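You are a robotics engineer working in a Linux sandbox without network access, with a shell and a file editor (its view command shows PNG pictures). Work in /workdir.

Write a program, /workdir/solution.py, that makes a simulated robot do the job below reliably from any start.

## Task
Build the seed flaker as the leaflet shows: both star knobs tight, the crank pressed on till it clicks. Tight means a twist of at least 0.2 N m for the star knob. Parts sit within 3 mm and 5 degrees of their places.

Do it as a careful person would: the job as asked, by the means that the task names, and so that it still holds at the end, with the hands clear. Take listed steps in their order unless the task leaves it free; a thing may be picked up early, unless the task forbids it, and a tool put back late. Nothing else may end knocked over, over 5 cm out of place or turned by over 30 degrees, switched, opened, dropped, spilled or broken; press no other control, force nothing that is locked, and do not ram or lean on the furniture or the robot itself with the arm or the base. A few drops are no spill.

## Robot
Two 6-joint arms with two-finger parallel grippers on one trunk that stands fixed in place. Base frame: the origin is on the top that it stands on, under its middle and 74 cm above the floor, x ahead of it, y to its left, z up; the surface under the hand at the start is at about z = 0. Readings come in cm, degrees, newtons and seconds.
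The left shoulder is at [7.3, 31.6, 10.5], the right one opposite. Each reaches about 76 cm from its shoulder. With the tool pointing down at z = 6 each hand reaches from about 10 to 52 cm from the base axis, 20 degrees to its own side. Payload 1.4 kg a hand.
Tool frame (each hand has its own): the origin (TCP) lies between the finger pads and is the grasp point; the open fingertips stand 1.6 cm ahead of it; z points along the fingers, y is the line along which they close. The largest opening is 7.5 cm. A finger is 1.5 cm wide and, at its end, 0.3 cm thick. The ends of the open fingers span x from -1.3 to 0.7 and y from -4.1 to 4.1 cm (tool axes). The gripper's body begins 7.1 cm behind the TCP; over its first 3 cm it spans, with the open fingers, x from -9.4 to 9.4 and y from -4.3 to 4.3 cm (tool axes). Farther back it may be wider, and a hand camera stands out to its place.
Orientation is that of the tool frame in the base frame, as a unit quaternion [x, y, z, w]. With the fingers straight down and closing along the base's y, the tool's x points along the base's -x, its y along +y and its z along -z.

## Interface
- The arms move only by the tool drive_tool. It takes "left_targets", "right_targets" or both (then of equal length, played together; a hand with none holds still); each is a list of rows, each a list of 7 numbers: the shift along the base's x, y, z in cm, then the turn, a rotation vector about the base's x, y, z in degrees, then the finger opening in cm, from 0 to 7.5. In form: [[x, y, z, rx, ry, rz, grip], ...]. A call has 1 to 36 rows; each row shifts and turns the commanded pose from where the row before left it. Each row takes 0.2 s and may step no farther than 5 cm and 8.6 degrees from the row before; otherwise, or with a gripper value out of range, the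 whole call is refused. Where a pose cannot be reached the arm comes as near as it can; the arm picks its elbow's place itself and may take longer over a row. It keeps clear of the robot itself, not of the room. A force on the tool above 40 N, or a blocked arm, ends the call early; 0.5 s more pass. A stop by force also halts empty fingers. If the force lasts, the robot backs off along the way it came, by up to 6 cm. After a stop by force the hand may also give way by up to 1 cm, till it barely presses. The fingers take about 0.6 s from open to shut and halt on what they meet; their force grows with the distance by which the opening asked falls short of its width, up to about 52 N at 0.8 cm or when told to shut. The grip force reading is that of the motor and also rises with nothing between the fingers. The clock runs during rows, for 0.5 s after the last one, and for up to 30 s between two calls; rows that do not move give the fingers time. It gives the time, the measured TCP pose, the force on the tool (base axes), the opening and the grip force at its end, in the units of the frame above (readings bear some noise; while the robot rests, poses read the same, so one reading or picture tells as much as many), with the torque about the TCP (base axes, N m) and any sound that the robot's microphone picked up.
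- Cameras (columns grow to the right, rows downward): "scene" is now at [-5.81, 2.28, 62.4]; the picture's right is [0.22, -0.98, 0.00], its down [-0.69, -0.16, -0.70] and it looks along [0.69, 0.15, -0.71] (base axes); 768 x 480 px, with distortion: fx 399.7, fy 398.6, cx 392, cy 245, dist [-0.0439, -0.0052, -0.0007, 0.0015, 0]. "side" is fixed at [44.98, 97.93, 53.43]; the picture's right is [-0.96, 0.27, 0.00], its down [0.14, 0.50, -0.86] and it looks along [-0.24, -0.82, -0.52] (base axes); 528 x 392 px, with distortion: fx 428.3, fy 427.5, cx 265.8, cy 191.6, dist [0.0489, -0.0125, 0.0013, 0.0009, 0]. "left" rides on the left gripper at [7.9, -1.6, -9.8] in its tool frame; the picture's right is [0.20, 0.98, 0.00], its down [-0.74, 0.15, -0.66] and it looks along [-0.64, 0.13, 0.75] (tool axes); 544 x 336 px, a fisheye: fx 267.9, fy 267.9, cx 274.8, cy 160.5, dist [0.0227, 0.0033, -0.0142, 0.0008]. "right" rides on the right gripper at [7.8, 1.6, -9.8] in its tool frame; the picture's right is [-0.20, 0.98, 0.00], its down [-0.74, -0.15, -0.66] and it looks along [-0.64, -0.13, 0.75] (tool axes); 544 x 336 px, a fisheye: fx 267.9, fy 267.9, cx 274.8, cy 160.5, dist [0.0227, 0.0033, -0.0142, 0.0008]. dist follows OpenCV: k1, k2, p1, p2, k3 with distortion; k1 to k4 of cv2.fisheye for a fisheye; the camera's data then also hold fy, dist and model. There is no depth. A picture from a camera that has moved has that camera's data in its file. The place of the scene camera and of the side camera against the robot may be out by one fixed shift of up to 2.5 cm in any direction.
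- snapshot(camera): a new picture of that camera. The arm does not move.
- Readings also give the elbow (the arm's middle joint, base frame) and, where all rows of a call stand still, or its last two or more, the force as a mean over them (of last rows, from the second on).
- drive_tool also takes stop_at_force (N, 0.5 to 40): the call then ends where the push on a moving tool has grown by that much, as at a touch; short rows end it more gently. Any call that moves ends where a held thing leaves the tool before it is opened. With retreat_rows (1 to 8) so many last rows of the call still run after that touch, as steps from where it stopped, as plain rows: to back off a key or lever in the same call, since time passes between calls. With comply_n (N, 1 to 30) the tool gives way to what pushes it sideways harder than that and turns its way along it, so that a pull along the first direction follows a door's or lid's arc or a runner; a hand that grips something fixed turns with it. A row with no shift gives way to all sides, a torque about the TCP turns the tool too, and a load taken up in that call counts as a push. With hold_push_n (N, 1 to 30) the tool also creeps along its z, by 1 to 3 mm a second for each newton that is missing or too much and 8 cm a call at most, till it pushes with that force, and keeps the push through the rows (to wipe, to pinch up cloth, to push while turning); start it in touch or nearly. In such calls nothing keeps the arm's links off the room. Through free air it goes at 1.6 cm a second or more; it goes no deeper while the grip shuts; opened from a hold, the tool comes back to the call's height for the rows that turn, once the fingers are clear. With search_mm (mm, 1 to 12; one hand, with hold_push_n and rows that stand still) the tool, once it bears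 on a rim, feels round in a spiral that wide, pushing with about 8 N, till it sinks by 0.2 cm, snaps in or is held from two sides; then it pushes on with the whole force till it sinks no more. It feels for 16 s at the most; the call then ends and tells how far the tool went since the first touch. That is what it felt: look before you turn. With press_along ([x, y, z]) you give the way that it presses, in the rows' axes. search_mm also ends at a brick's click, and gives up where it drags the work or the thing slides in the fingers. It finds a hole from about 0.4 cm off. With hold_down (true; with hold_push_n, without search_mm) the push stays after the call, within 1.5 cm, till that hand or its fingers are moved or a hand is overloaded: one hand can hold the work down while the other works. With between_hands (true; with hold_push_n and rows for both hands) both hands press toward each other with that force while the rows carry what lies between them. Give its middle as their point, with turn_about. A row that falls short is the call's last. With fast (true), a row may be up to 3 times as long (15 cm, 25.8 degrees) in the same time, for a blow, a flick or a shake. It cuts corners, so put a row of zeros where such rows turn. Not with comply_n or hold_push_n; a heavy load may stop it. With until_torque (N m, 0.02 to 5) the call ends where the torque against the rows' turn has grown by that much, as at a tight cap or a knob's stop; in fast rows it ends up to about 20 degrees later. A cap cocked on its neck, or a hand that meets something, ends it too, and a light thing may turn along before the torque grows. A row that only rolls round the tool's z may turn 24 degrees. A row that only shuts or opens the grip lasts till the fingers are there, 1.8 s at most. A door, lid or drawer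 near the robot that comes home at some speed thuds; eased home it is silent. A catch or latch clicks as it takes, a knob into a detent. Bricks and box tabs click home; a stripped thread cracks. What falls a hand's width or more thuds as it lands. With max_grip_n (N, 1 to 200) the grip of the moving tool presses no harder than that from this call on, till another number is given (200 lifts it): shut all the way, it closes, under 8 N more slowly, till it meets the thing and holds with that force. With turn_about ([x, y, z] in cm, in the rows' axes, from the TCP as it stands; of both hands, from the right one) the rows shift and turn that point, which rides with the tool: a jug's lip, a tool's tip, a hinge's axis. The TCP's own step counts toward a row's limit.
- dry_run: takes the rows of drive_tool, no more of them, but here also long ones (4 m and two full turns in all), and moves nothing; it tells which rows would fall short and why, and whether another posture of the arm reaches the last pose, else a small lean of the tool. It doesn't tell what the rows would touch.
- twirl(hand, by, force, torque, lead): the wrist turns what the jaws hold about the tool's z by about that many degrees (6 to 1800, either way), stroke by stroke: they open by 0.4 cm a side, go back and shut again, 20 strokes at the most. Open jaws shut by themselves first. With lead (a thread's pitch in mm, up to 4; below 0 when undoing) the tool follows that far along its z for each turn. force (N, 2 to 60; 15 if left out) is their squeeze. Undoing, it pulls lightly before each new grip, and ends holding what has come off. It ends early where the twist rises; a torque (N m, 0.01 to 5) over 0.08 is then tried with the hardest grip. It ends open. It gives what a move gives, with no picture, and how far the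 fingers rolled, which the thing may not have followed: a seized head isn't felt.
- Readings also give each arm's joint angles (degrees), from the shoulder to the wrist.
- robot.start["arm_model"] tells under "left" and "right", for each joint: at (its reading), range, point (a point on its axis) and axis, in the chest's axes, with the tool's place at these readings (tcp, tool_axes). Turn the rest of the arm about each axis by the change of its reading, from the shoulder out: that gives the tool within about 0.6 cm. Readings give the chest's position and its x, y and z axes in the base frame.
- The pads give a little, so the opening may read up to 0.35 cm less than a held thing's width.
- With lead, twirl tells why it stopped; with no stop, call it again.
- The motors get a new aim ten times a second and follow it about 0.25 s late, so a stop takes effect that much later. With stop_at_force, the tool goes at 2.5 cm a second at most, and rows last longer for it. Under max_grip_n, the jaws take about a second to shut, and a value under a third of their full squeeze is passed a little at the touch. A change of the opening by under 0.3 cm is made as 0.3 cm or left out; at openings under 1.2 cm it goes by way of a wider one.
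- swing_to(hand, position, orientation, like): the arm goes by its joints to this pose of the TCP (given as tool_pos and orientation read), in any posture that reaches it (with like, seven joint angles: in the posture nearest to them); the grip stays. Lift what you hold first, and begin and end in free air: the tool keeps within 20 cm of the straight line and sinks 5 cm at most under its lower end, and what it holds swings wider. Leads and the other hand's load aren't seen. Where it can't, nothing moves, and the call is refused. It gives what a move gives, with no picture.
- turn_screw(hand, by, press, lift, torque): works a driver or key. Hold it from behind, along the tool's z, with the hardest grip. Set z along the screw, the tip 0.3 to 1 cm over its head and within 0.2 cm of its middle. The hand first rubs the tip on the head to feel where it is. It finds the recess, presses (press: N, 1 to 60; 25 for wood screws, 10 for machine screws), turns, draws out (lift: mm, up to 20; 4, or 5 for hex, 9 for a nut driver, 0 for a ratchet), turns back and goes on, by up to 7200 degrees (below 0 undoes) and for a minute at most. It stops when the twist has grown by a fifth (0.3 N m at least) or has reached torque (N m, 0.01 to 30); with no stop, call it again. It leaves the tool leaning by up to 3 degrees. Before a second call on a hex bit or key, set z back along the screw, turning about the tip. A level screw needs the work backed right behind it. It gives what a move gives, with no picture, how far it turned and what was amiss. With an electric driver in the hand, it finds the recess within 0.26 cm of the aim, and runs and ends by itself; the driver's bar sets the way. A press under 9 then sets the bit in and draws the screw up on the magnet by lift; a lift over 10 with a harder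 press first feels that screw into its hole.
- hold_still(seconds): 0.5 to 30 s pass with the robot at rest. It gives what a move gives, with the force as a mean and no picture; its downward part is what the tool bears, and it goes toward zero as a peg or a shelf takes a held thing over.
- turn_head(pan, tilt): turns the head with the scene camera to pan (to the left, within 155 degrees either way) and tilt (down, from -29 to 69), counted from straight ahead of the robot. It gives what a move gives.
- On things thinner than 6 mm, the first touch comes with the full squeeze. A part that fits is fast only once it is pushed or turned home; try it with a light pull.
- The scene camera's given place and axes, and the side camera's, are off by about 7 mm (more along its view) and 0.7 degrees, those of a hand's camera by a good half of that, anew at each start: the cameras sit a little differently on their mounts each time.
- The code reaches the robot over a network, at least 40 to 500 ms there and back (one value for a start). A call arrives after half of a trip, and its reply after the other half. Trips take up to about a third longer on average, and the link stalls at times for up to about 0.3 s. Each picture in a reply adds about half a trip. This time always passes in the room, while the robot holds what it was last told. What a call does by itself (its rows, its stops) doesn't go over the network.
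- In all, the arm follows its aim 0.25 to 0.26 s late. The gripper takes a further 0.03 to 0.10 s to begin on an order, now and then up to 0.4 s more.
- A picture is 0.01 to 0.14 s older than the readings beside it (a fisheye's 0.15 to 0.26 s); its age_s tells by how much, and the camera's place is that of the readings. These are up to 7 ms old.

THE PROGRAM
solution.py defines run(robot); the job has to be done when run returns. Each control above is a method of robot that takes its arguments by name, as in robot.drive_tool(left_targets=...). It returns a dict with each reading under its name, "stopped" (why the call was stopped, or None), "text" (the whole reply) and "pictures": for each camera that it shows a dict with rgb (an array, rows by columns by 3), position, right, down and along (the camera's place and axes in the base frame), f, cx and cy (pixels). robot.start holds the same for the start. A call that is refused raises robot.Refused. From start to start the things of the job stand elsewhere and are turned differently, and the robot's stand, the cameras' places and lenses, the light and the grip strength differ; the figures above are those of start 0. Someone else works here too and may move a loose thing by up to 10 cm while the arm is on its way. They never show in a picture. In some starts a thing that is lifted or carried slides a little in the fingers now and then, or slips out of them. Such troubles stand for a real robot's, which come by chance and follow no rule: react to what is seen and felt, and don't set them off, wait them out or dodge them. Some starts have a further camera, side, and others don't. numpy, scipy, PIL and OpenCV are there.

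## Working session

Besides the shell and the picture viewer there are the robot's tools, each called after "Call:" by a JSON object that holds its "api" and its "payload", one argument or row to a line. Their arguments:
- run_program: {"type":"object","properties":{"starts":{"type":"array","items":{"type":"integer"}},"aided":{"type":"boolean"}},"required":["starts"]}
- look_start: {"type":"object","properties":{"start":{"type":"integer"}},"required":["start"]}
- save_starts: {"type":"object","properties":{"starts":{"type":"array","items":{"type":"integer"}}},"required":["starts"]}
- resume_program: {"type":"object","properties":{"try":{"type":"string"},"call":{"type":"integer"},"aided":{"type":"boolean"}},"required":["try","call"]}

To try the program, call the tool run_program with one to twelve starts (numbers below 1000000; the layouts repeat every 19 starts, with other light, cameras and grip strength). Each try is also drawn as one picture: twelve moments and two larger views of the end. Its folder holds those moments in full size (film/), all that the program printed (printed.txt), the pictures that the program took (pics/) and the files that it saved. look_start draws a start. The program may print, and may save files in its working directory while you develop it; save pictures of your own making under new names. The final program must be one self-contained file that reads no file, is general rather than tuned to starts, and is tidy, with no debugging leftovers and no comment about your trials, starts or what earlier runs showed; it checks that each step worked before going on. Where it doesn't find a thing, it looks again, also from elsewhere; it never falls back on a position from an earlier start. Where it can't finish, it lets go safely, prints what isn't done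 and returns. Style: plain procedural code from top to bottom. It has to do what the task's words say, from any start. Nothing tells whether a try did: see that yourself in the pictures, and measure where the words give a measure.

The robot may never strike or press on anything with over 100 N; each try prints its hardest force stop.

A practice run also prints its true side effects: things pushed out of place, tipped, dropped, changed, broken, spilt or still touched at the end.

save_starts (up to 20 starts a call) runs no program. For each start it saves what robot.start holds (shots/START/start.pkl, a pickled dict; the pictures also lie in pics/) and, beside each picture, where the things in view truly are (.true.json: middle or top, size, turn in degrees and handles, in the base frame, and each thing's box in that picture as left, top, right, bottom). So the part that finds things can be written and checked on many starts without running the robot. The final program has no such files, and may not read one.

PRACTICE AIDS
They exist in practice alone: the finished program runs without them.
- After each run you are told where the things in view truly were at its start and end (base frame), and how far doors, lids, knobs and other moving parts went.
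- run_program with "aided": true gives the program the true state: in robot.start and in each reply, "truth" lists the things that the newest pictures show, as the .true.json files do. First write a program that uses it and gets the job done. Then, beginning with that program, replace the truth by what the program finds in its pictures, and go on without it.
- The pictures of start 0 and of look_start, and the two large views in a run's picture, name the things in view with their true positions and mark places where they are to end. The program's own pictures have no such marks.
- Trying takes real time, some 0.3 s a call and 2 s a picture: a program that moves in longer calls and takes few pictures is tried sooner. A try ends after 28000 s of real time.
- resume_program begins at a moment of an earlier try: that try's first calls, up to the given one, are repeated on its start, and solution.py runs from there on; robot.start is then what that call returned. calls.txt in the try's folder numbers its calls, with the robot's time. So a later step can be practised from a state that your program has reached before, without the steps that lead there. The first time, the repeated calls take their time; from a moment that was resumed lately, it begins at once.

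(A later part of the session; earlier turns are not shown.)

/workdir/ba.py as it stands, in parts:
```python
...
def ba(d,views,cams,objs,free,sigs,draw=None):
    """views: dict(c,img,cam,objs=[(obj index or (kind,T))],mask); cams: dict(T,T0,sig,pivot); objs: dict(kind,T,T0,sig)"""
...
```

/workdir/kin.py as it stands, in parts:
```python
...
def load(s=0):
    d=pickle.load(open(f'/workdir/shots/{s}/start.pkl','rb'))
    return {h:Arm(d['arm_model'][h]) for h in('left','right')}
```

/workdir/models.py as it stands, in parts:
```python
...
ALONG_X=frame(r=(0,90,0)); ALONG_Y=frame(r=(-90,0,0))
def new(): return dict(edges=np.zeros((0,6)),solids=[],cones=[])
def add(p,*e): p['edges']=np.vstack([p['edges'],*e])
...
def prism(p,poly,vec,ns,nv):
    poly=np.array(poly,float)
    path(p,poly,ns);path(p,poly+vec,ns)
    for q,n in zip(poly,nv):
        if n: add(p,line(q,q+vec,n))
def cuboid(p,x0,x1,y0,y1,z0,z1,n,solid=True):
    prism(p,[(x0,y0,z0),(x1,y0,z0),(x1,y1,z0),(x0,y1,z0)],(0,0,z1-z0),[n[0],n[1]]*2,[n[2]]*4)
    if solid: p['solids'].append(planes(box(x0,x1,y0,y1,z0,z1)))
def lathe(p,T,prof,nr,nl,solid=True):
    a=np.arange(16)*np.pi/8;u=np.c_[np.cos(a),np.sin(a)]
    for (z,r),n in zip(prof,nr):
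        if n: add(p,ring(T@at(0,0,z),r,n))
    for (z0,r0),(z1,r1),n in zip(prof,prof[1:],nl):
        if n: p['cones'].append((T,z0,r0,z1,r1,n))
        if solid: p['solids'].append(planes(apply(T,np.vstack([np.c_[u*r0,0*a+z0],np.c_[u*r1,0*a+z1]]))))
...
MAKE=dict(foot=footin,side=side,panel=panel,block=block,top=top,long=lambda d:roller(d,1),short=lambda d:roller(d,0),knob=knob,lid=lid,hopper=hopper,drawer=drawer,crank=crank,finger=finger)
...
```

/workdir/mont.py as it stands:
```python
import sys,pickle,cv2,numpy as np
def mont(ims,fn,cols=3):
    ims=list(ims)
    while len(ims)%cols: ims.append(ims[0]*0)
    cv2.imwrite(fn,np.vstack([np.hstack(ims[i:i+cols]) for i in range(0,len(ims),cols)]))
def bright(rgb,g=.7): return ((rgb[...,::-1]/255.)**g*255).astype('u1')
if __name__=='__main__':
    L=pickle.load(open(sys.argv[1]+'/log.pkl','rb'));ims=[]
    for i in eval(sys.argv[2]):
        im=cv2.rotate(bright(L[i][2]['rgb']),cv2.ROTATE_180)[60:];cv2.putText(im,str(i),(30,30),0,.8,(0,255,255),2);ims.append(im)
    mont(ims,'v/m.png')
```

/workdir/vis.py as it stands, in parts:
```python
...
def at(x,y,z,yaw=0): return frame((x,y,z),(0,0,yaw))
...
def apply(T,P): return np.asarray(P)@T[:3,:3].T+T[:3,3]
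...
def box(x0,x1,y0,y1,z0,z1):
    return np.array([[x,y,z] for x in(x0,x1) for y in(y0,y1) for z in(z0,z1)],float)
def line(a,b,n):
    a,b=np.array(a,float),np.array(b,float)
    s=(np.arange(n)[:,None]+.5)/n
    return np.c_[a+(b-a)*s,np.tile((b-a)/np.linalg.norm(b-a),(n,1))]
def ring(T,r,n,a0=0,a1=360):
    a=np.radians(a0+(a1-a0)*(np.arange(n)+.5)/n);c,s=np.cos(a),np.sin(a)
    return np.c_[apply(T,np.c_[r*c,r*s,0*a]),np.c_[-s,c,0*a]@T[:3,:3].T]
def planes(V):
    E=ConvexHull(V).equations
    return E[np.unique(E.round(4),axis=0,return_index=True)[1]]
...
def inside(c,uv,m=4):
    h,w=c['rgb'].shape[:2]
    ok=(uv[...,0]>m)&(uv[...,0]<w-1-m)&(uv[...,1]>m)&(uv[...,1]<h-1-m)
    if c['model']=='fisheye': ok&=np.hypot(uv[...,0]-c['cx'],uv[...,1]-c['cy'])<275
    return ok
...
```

View /workdir/v/m.png

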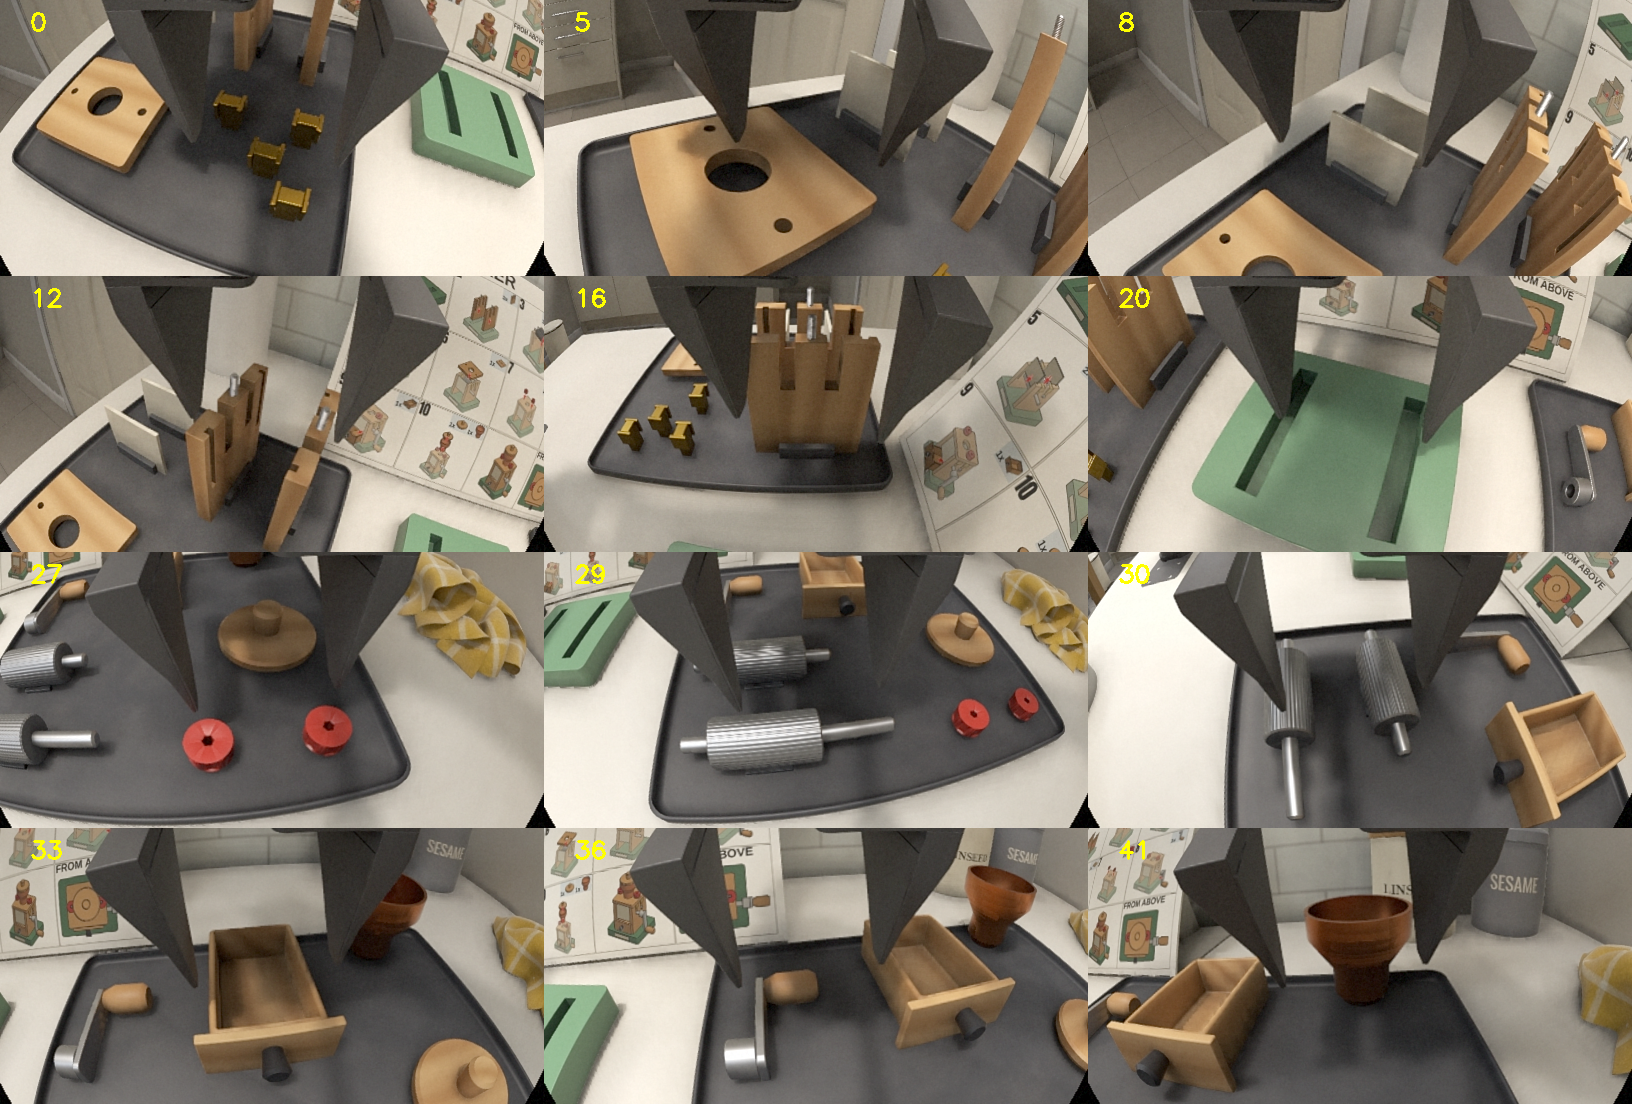

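View /workdir/v/all1.png

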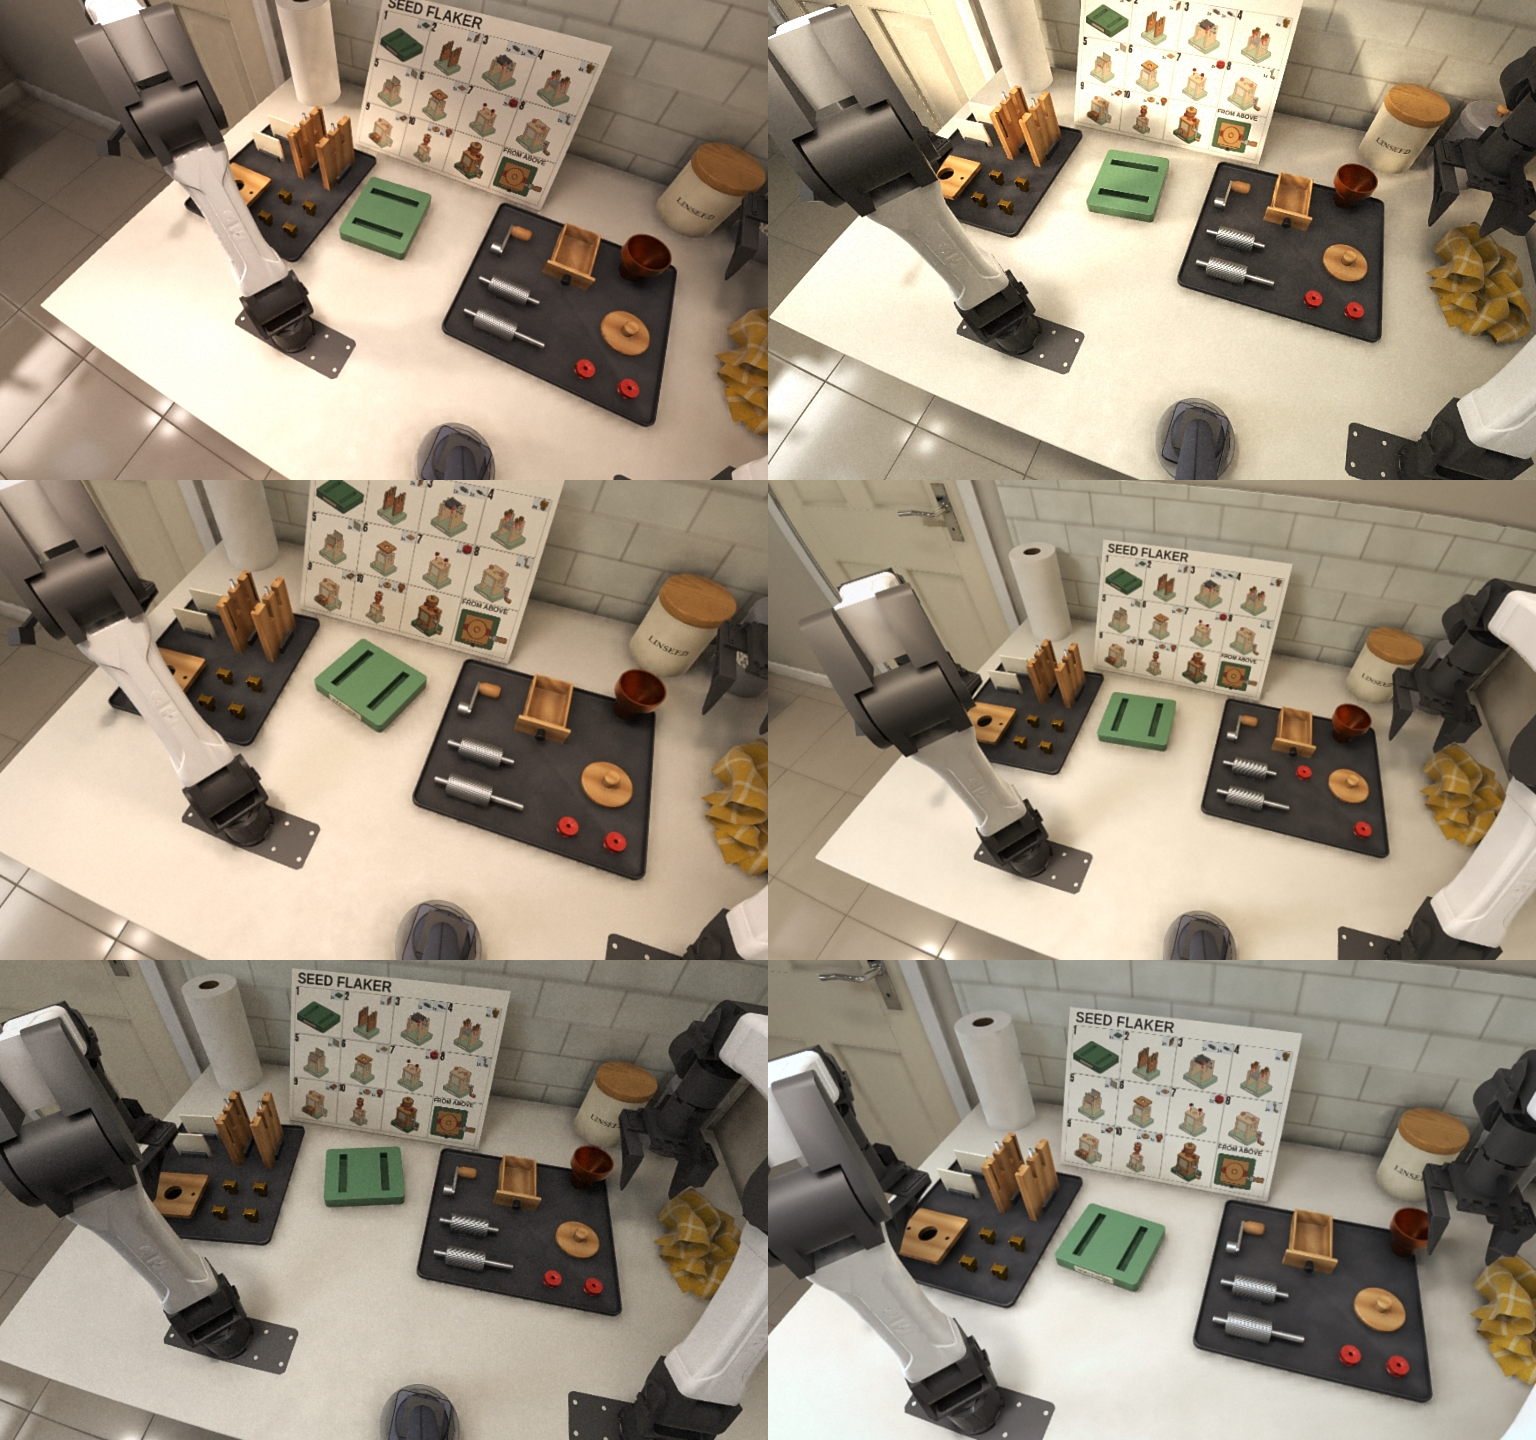

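```bash
cd /workdir; cat > t3.py <<'E'
from ba import *
d,views,cams,objs=pickle.load(open('ba1.pkl','rb'))
print({k:round(v,3) for k,v in d.items()})
def crops(i,c0,rad,n):
    o=objs[i];P=apply(o['T'],c0);L=[]
    for k,(v,c) in enumerate(zip(views,cams)):
        q=apply(inv(c['T']),P);uv=pix(v['c'],q)
        if inside(v['c'],uv,15) and v['mask'][int(uv[1]),int(uv[0])]==0 and k not in(17,34): L.append((np.linalg.norm(q),k,uv))
    out=[]
    for r,k,uv in sorted(L,key=lambda x:x[0])[:n]:
        s=int(rad/r*268);im=cv2.getRectSubPix(bright(views[k]['c']['rgb'],.6),(2*s,2*s),tuple(map(float,uv)))
        im=cv2.rotate(cv2.resize(im,(300,300),interpolation=cv2.INTER_CUBIC),cv2.ROTATE_180);cv2.putText(im,'%d %.0f'%(k,r),(5,20),0,.6,(0,255,255),1);out.append(im)
    return out
mont(crops(5,[0,0,1.5],2.4,3)+crops(7,[0,0,1.5],2.4,4)+crops(8,[0,0,1.5],2.4,3)+crops(1,[0,0,12],2.6,5)+crops(15,[0,0,.8],2.2,2)+crops(17,[2,2.5,0],5,3),'v/m.png',5)
E
python3 t3.py
```

```text
{'fa': 7.5, 'fb': 6.5, 'fr': np.float64(0.851), 'fh': 2.6, 'sx': np.float64(4.011), 'sw': np.float64(0.757), 'sl': np.float64(4.875), 'sz': np.float64(1.017), 't': np.float64(0.692), 'w': 4.8, 'h': np.float64(11.494), 'ny': np.float64(1.651), 'nw': np.float64(0.549), 'nz': np.float64(7.52), 'gy': np.float64(3.934), 'gw': np.float64(0.263), 'gx': np.float64(0.245), 'gz': np.float64(5.486), 'pr': np.float64(0.209), 'ph': 13.2, 'ba': np.float64(1.033), 'bb': np.float64(0.78), 'bc': np.float64(0.773), 'be': np.float64(0.487), 'ta': 5.2, 'tb': 4.8, 'tr': np.float64(0.441), 'th': np.float64(1.642), 'tx': np.float64(4.001), 'ts': np.float64(0.351), 'rl': np.float64(3.126), 'rs': np.float64(0.414), 'rr': np.float64(1.586), 'kz': np.float64(0.489), 'kr': np.float64(1.321), 'kh': np.float64(0.278), 'l0': np.float64(0.69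), 'l1': np.float64(1.203), 'lr': np.float64(0.916), 'h0': np.float64(1.572), 'h1': np.float64(2.124), 'h2': np.float64(3.568), 'h3': np.float64(3.514), 'h4': np.float64(3.502), 'hz1': np.float64(2.935), 'hz2': np.float64(5.095), 'da': np.float64(3.21), 'dl': np.float64(9.561), 'dh': np.float64(3.357), 'dt': np.float64(0.351), 'dp': np.float64(0.626), 'dz': np.float64(2.027), 'dr': np.float64(0.593), 'dq': np.float64(0.653), 'cr': np.float64(1.118), 'c1': np.float64(1.723), 'c2': np.float64(1.736), 'cw': np.float64(0.809), 'cl': np.float64(5.624), 'cb': np.float64(0.495), 'c3': np.float64(5.261), 'cg': np.float64(1.068), 'cg0': np.float64(0.895), 'cg1': np.float64(0.726), 'Ax': np.float64(0.563), 'Ay': np.float64(-0.029), 'By': np.float64(-0.05), 'Az': np.float64(1.474), 'Bx': np.float64(-0.643), 'Bz': np.float64(1.256), 'Cx': np.float64(-4.87), 'Cy': np.float64(0.212), 'Cz': -3.4, 'Dx': np.float64(0.664), 'Dy': np.float64(0.327), 'Dz': -5.3, 'Ex': np.float64(0.634), 'Ey': np.float64(0.277), 'Ez': 1.5, 'Kx': np.float64(0.635), 'Ky': np.float64(0.758), 'Kz': -1.2, 'Sx': np.float64(0.655), 'Sy': np.float64(2.034), 'Sz': -4.3}
```

View /workdir/v/m.png

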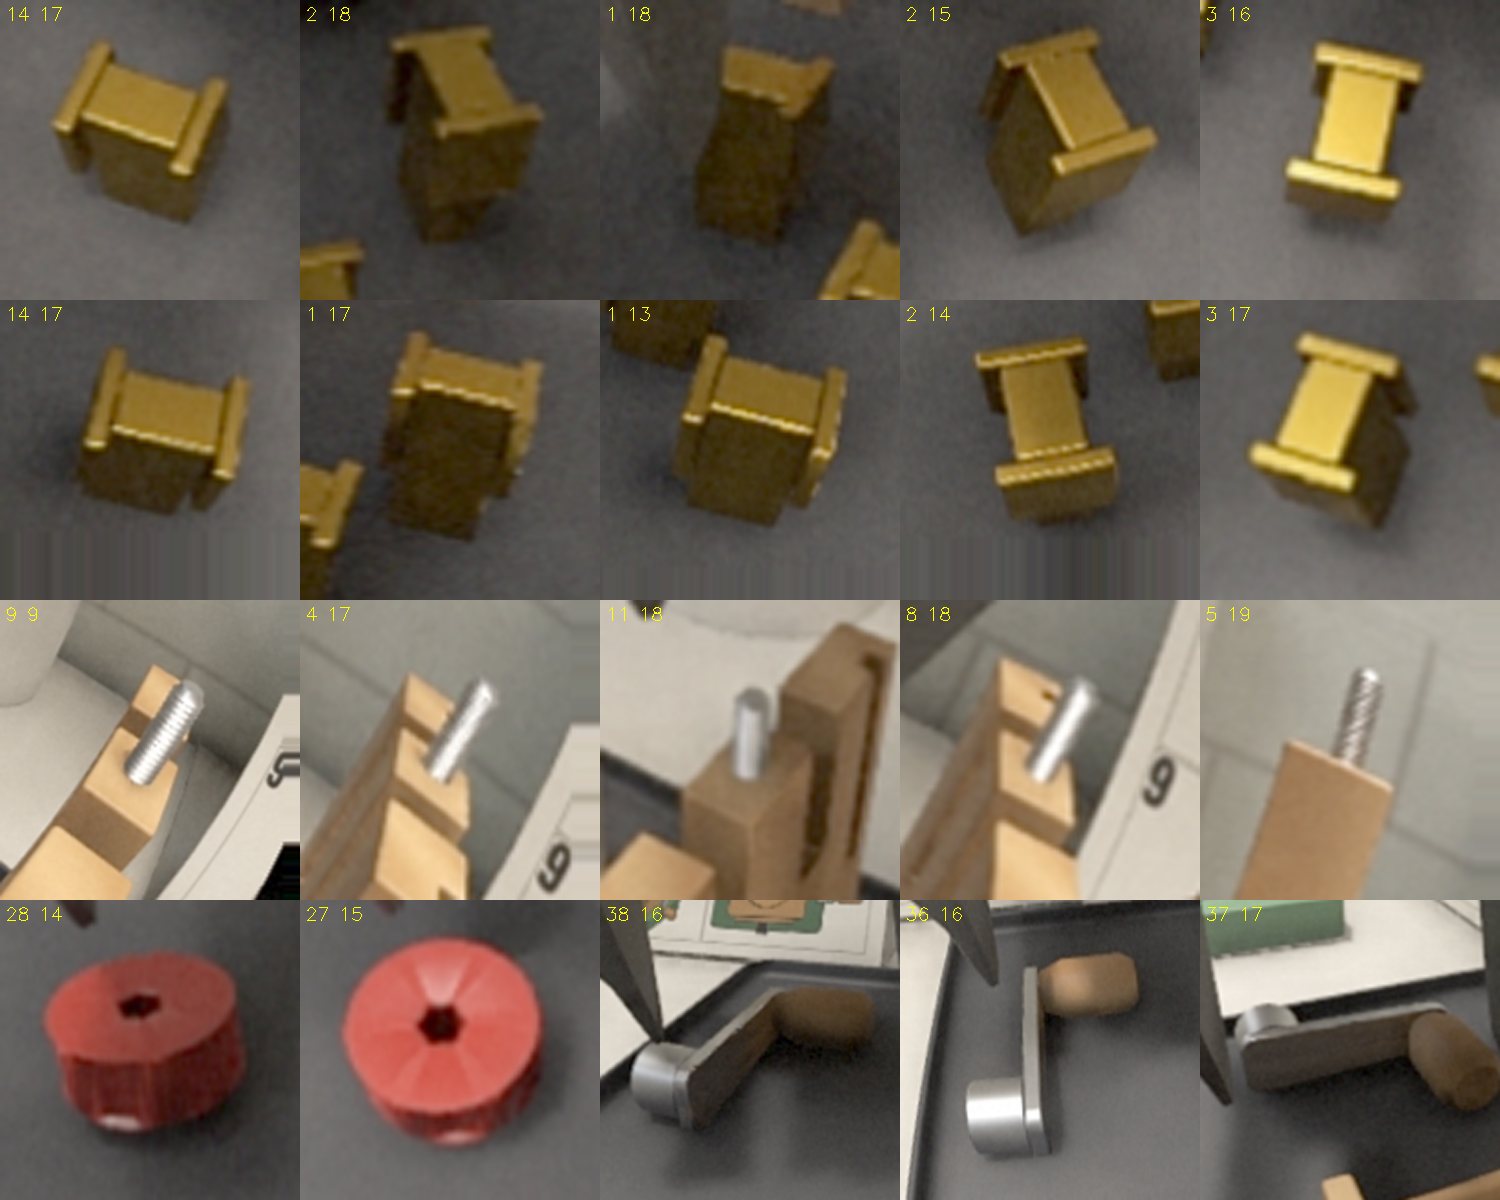

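```bash
cd /workdir; cat > t4.py <<'E'
from ba import *
import models,sys
d,views,cams,objs=pickle.load(open('ba1.pkl','rb'))
def block(d):
    p=new();a,b,c,e,w,z=d['ba'],d['bb'],d['bc'],d['be'],d['bw'],d['bz']
    cuboid(p,-w,w,-e,e,0,3,(5,4,8));cuboid(p,c,a,-b,b,z,3,(1,6,6));cuboid(p,-a,-c,-b,b,z,3,(1,6,6));return p
def crank(d):
    p=new()
    lathe(p,ALONG_X,[(0,d['cr']),(d['c1'],d['cr'])],[20,20],[5]);add(p,ring(ALONG_X,d['cb'],10))
    prism(p,[(d['c1'],-.4,-d['cw']),(d['c2'],-.4,-d['cw']),(d['c2'],-.4,d['cw']),(d['c1'],-.4,d['cw'])],(0,6.2,0),[0]*4,[16]*4)
    add(p,line((d['c2'],d['ce'],-.4),(d['c2'],d['ce'],.4),3),line((d['c2'],d['cf'],-.4),(d['c2'],d['cf'],.4),3))
    p['solids'].append(planes(box(d['c1'],d['c2'],-.9,6.2,-d['cw'],d['cw'])))
    lathe(p,at(0,d['cl'],0)@ALONG_X,[(d['c2']+.2,d['cg0']),(d['c2']+1,d['cg']),(d['c3']-.8,d['cg']),(d['c3'],d['cg1'])],[0,0,0,14],[3,6,3])
    return p
def knob(d):
    p=new();lathe(p,np.eye(4),[(0,d['kb']),(1.6,d['kr'])],[16,28],[3]);add(p,ring(at(0,0,1.6),d['kh'],10));return p
MAKE['block']=block;MAKE['crank']=crank;MAKE['knob']=knob
d.update(bw=.7,bz=1.3,c1=1.48,c2=1.85,cw=.88,cl=5.5,c3=5.3,cg=1.05,cg0=.7,cg1=.7,ce=-1.,cf=6.4,kb=1.15,pr=.25,rs=.47)
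for o in objs:
    if o['kind']=='crank': o['T']=at(40.55,2.53,1.5,-91);o['T0']=o['T'].copy()
if sys.argv[1]=='lin':
    for v in views: v['img']=cv2.GaussianBlur((v['c']['rgb'].astype('f4')/255)*1.2,(0,0),.7)
views=[v for k,v in enumerate(views) if k not in(17,34)]
free=[k for k in d if k[0].islower() and k not in('fh','kz','ph')]
ba(d,views,cams,objs,free,[2,2,1.5,1.5,1,1,1,1,.8,.8])
print(objs[-1]['T'])
pickle.dump((d,[c['T'] for c in cams],[(o['kind'],o['T']) for o in objs]),open('dims_%s.pkl'%sys.argv[1],'wb'))
E
python3 t4.py sq & python3 t4.py lin > /tmp/lin.txt; wait; cat /tmp/lin.txt
```

```text
n 14647 mad 0.19953185319900513
fa=7.457(8) fb=6.445(8) fr=0.792(42) sx=3.987(5) sw=0.754(3) sl=4.844(9) sz=1.022(15) t=0.694(2) w=4.760(6) h=11.502(9) ny=1.642(5) nw=0.545(4) nz=7.558(15) gy=3.913(8) gw=0.262(6) gx=0.246(13) gz=5.500(24) pr=0.248(6) ba=1.034(3) bb=0.779(3) bc=0.788(3) be=0.488(3) ta=5.225(9) tb=4.822(7) tr=0.461(33) th=1.648(5) tx=4.019(9) ts=0.353(5) rl=3.148(7) rs=0.459(4) rr=1.586(4) kr=1.326(5) kh=0.277(8) l0=0.686(16) l1=1.200(13) lr=0.914(8) h0=1.568(19) h1=2.123(31) h2=3.587(19) h3=3.465(15) h4=3.453(16) hz1=2.932(63) hz2=5.146(40) da=3.206(5) dl=9.568(14) dh=3.360(11) dt=0.350(6) dp=0.623(9) dz=2.026(13) dr=0.591(7) dq=0.658(18) cr=1.089(7) c1=1.568(14) c2=2.060(14) cw=0.915(8) cl=5.402(19) cb=0.592(19) c3=5.583(22) cg=1.083(10) cg0=0.844(26) cg1=0.756(14) bw=0.687(3) bz=1.477(12) ce=-1.051(23) cf=6.351(254) kb=1.222(12)
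[[-0.014  1.     0.019 40.564]
 [-1.    -0.014  0.023  2.586]
 [ 0.023 -0.019  1.     1.477]
 [ 0.     0.     0.     1.   ]]
n 14486 mad 0.18558132648468018
fa=7.464(8) fb=6.454(8) fr=0.809(41) sx=3.990(5) sw=0.762(3) sl=4.854(9) sz=0.989(15) t=0.693(2) w=4.763(6) h=11.512(9) ny=1.643(5) nw=0.549(4) nz=7.564(15) gy=3.911(8) gw=0.267(6) gx=0.241(13) gz=5.507(24) pr=0.269(6) ba=1.031(3) bb=0.785(3) bc=0.794(3) be=0.487(3) ta=5.220(9) tb=4.818(6) tr=0.458(33) th=1.655(5) tx=4.019(9) ts=0.362(5) rl=3.144(7) rs=0.459(4) rr=1.589(4) kr=1.317(5) kh=0.285(8) l0=0.687(16) l1=1.198(12) lr=0.908(7) h0=1.616(25) h1=2.154(32) h2=3.587(19) h3=3.525(14) h4=3.515(15) hz1=2.946(64) hz2=5.106(40) da=3.197(5) dl=9.588(14) dh=3.367(11) dt=0.340(6) dp=0.603(9) dz=2.016(14) dr=0.601(8) dq=0.667(19) cr=1.089(7) c1=1.557(14) c2=2.033(14) cw=0.893(9) cl=5.465(19) cb=0.599(19) c3=5.553(22) cg=1.004(10) cg0=0.823(30) cg1=0.732(16) bw=0.688(4) bz=1.469(13) ce=-1.040(24) cf=6.358(254) kb=1.239(13)
[[-0.018  1.     0.015 40.576]
 [-0.999 -0.019  0.035  2.567]
 [ 0.035 -0.014  0.999  1.466]
 [ 0.     0.     0.     1.   ]]
```

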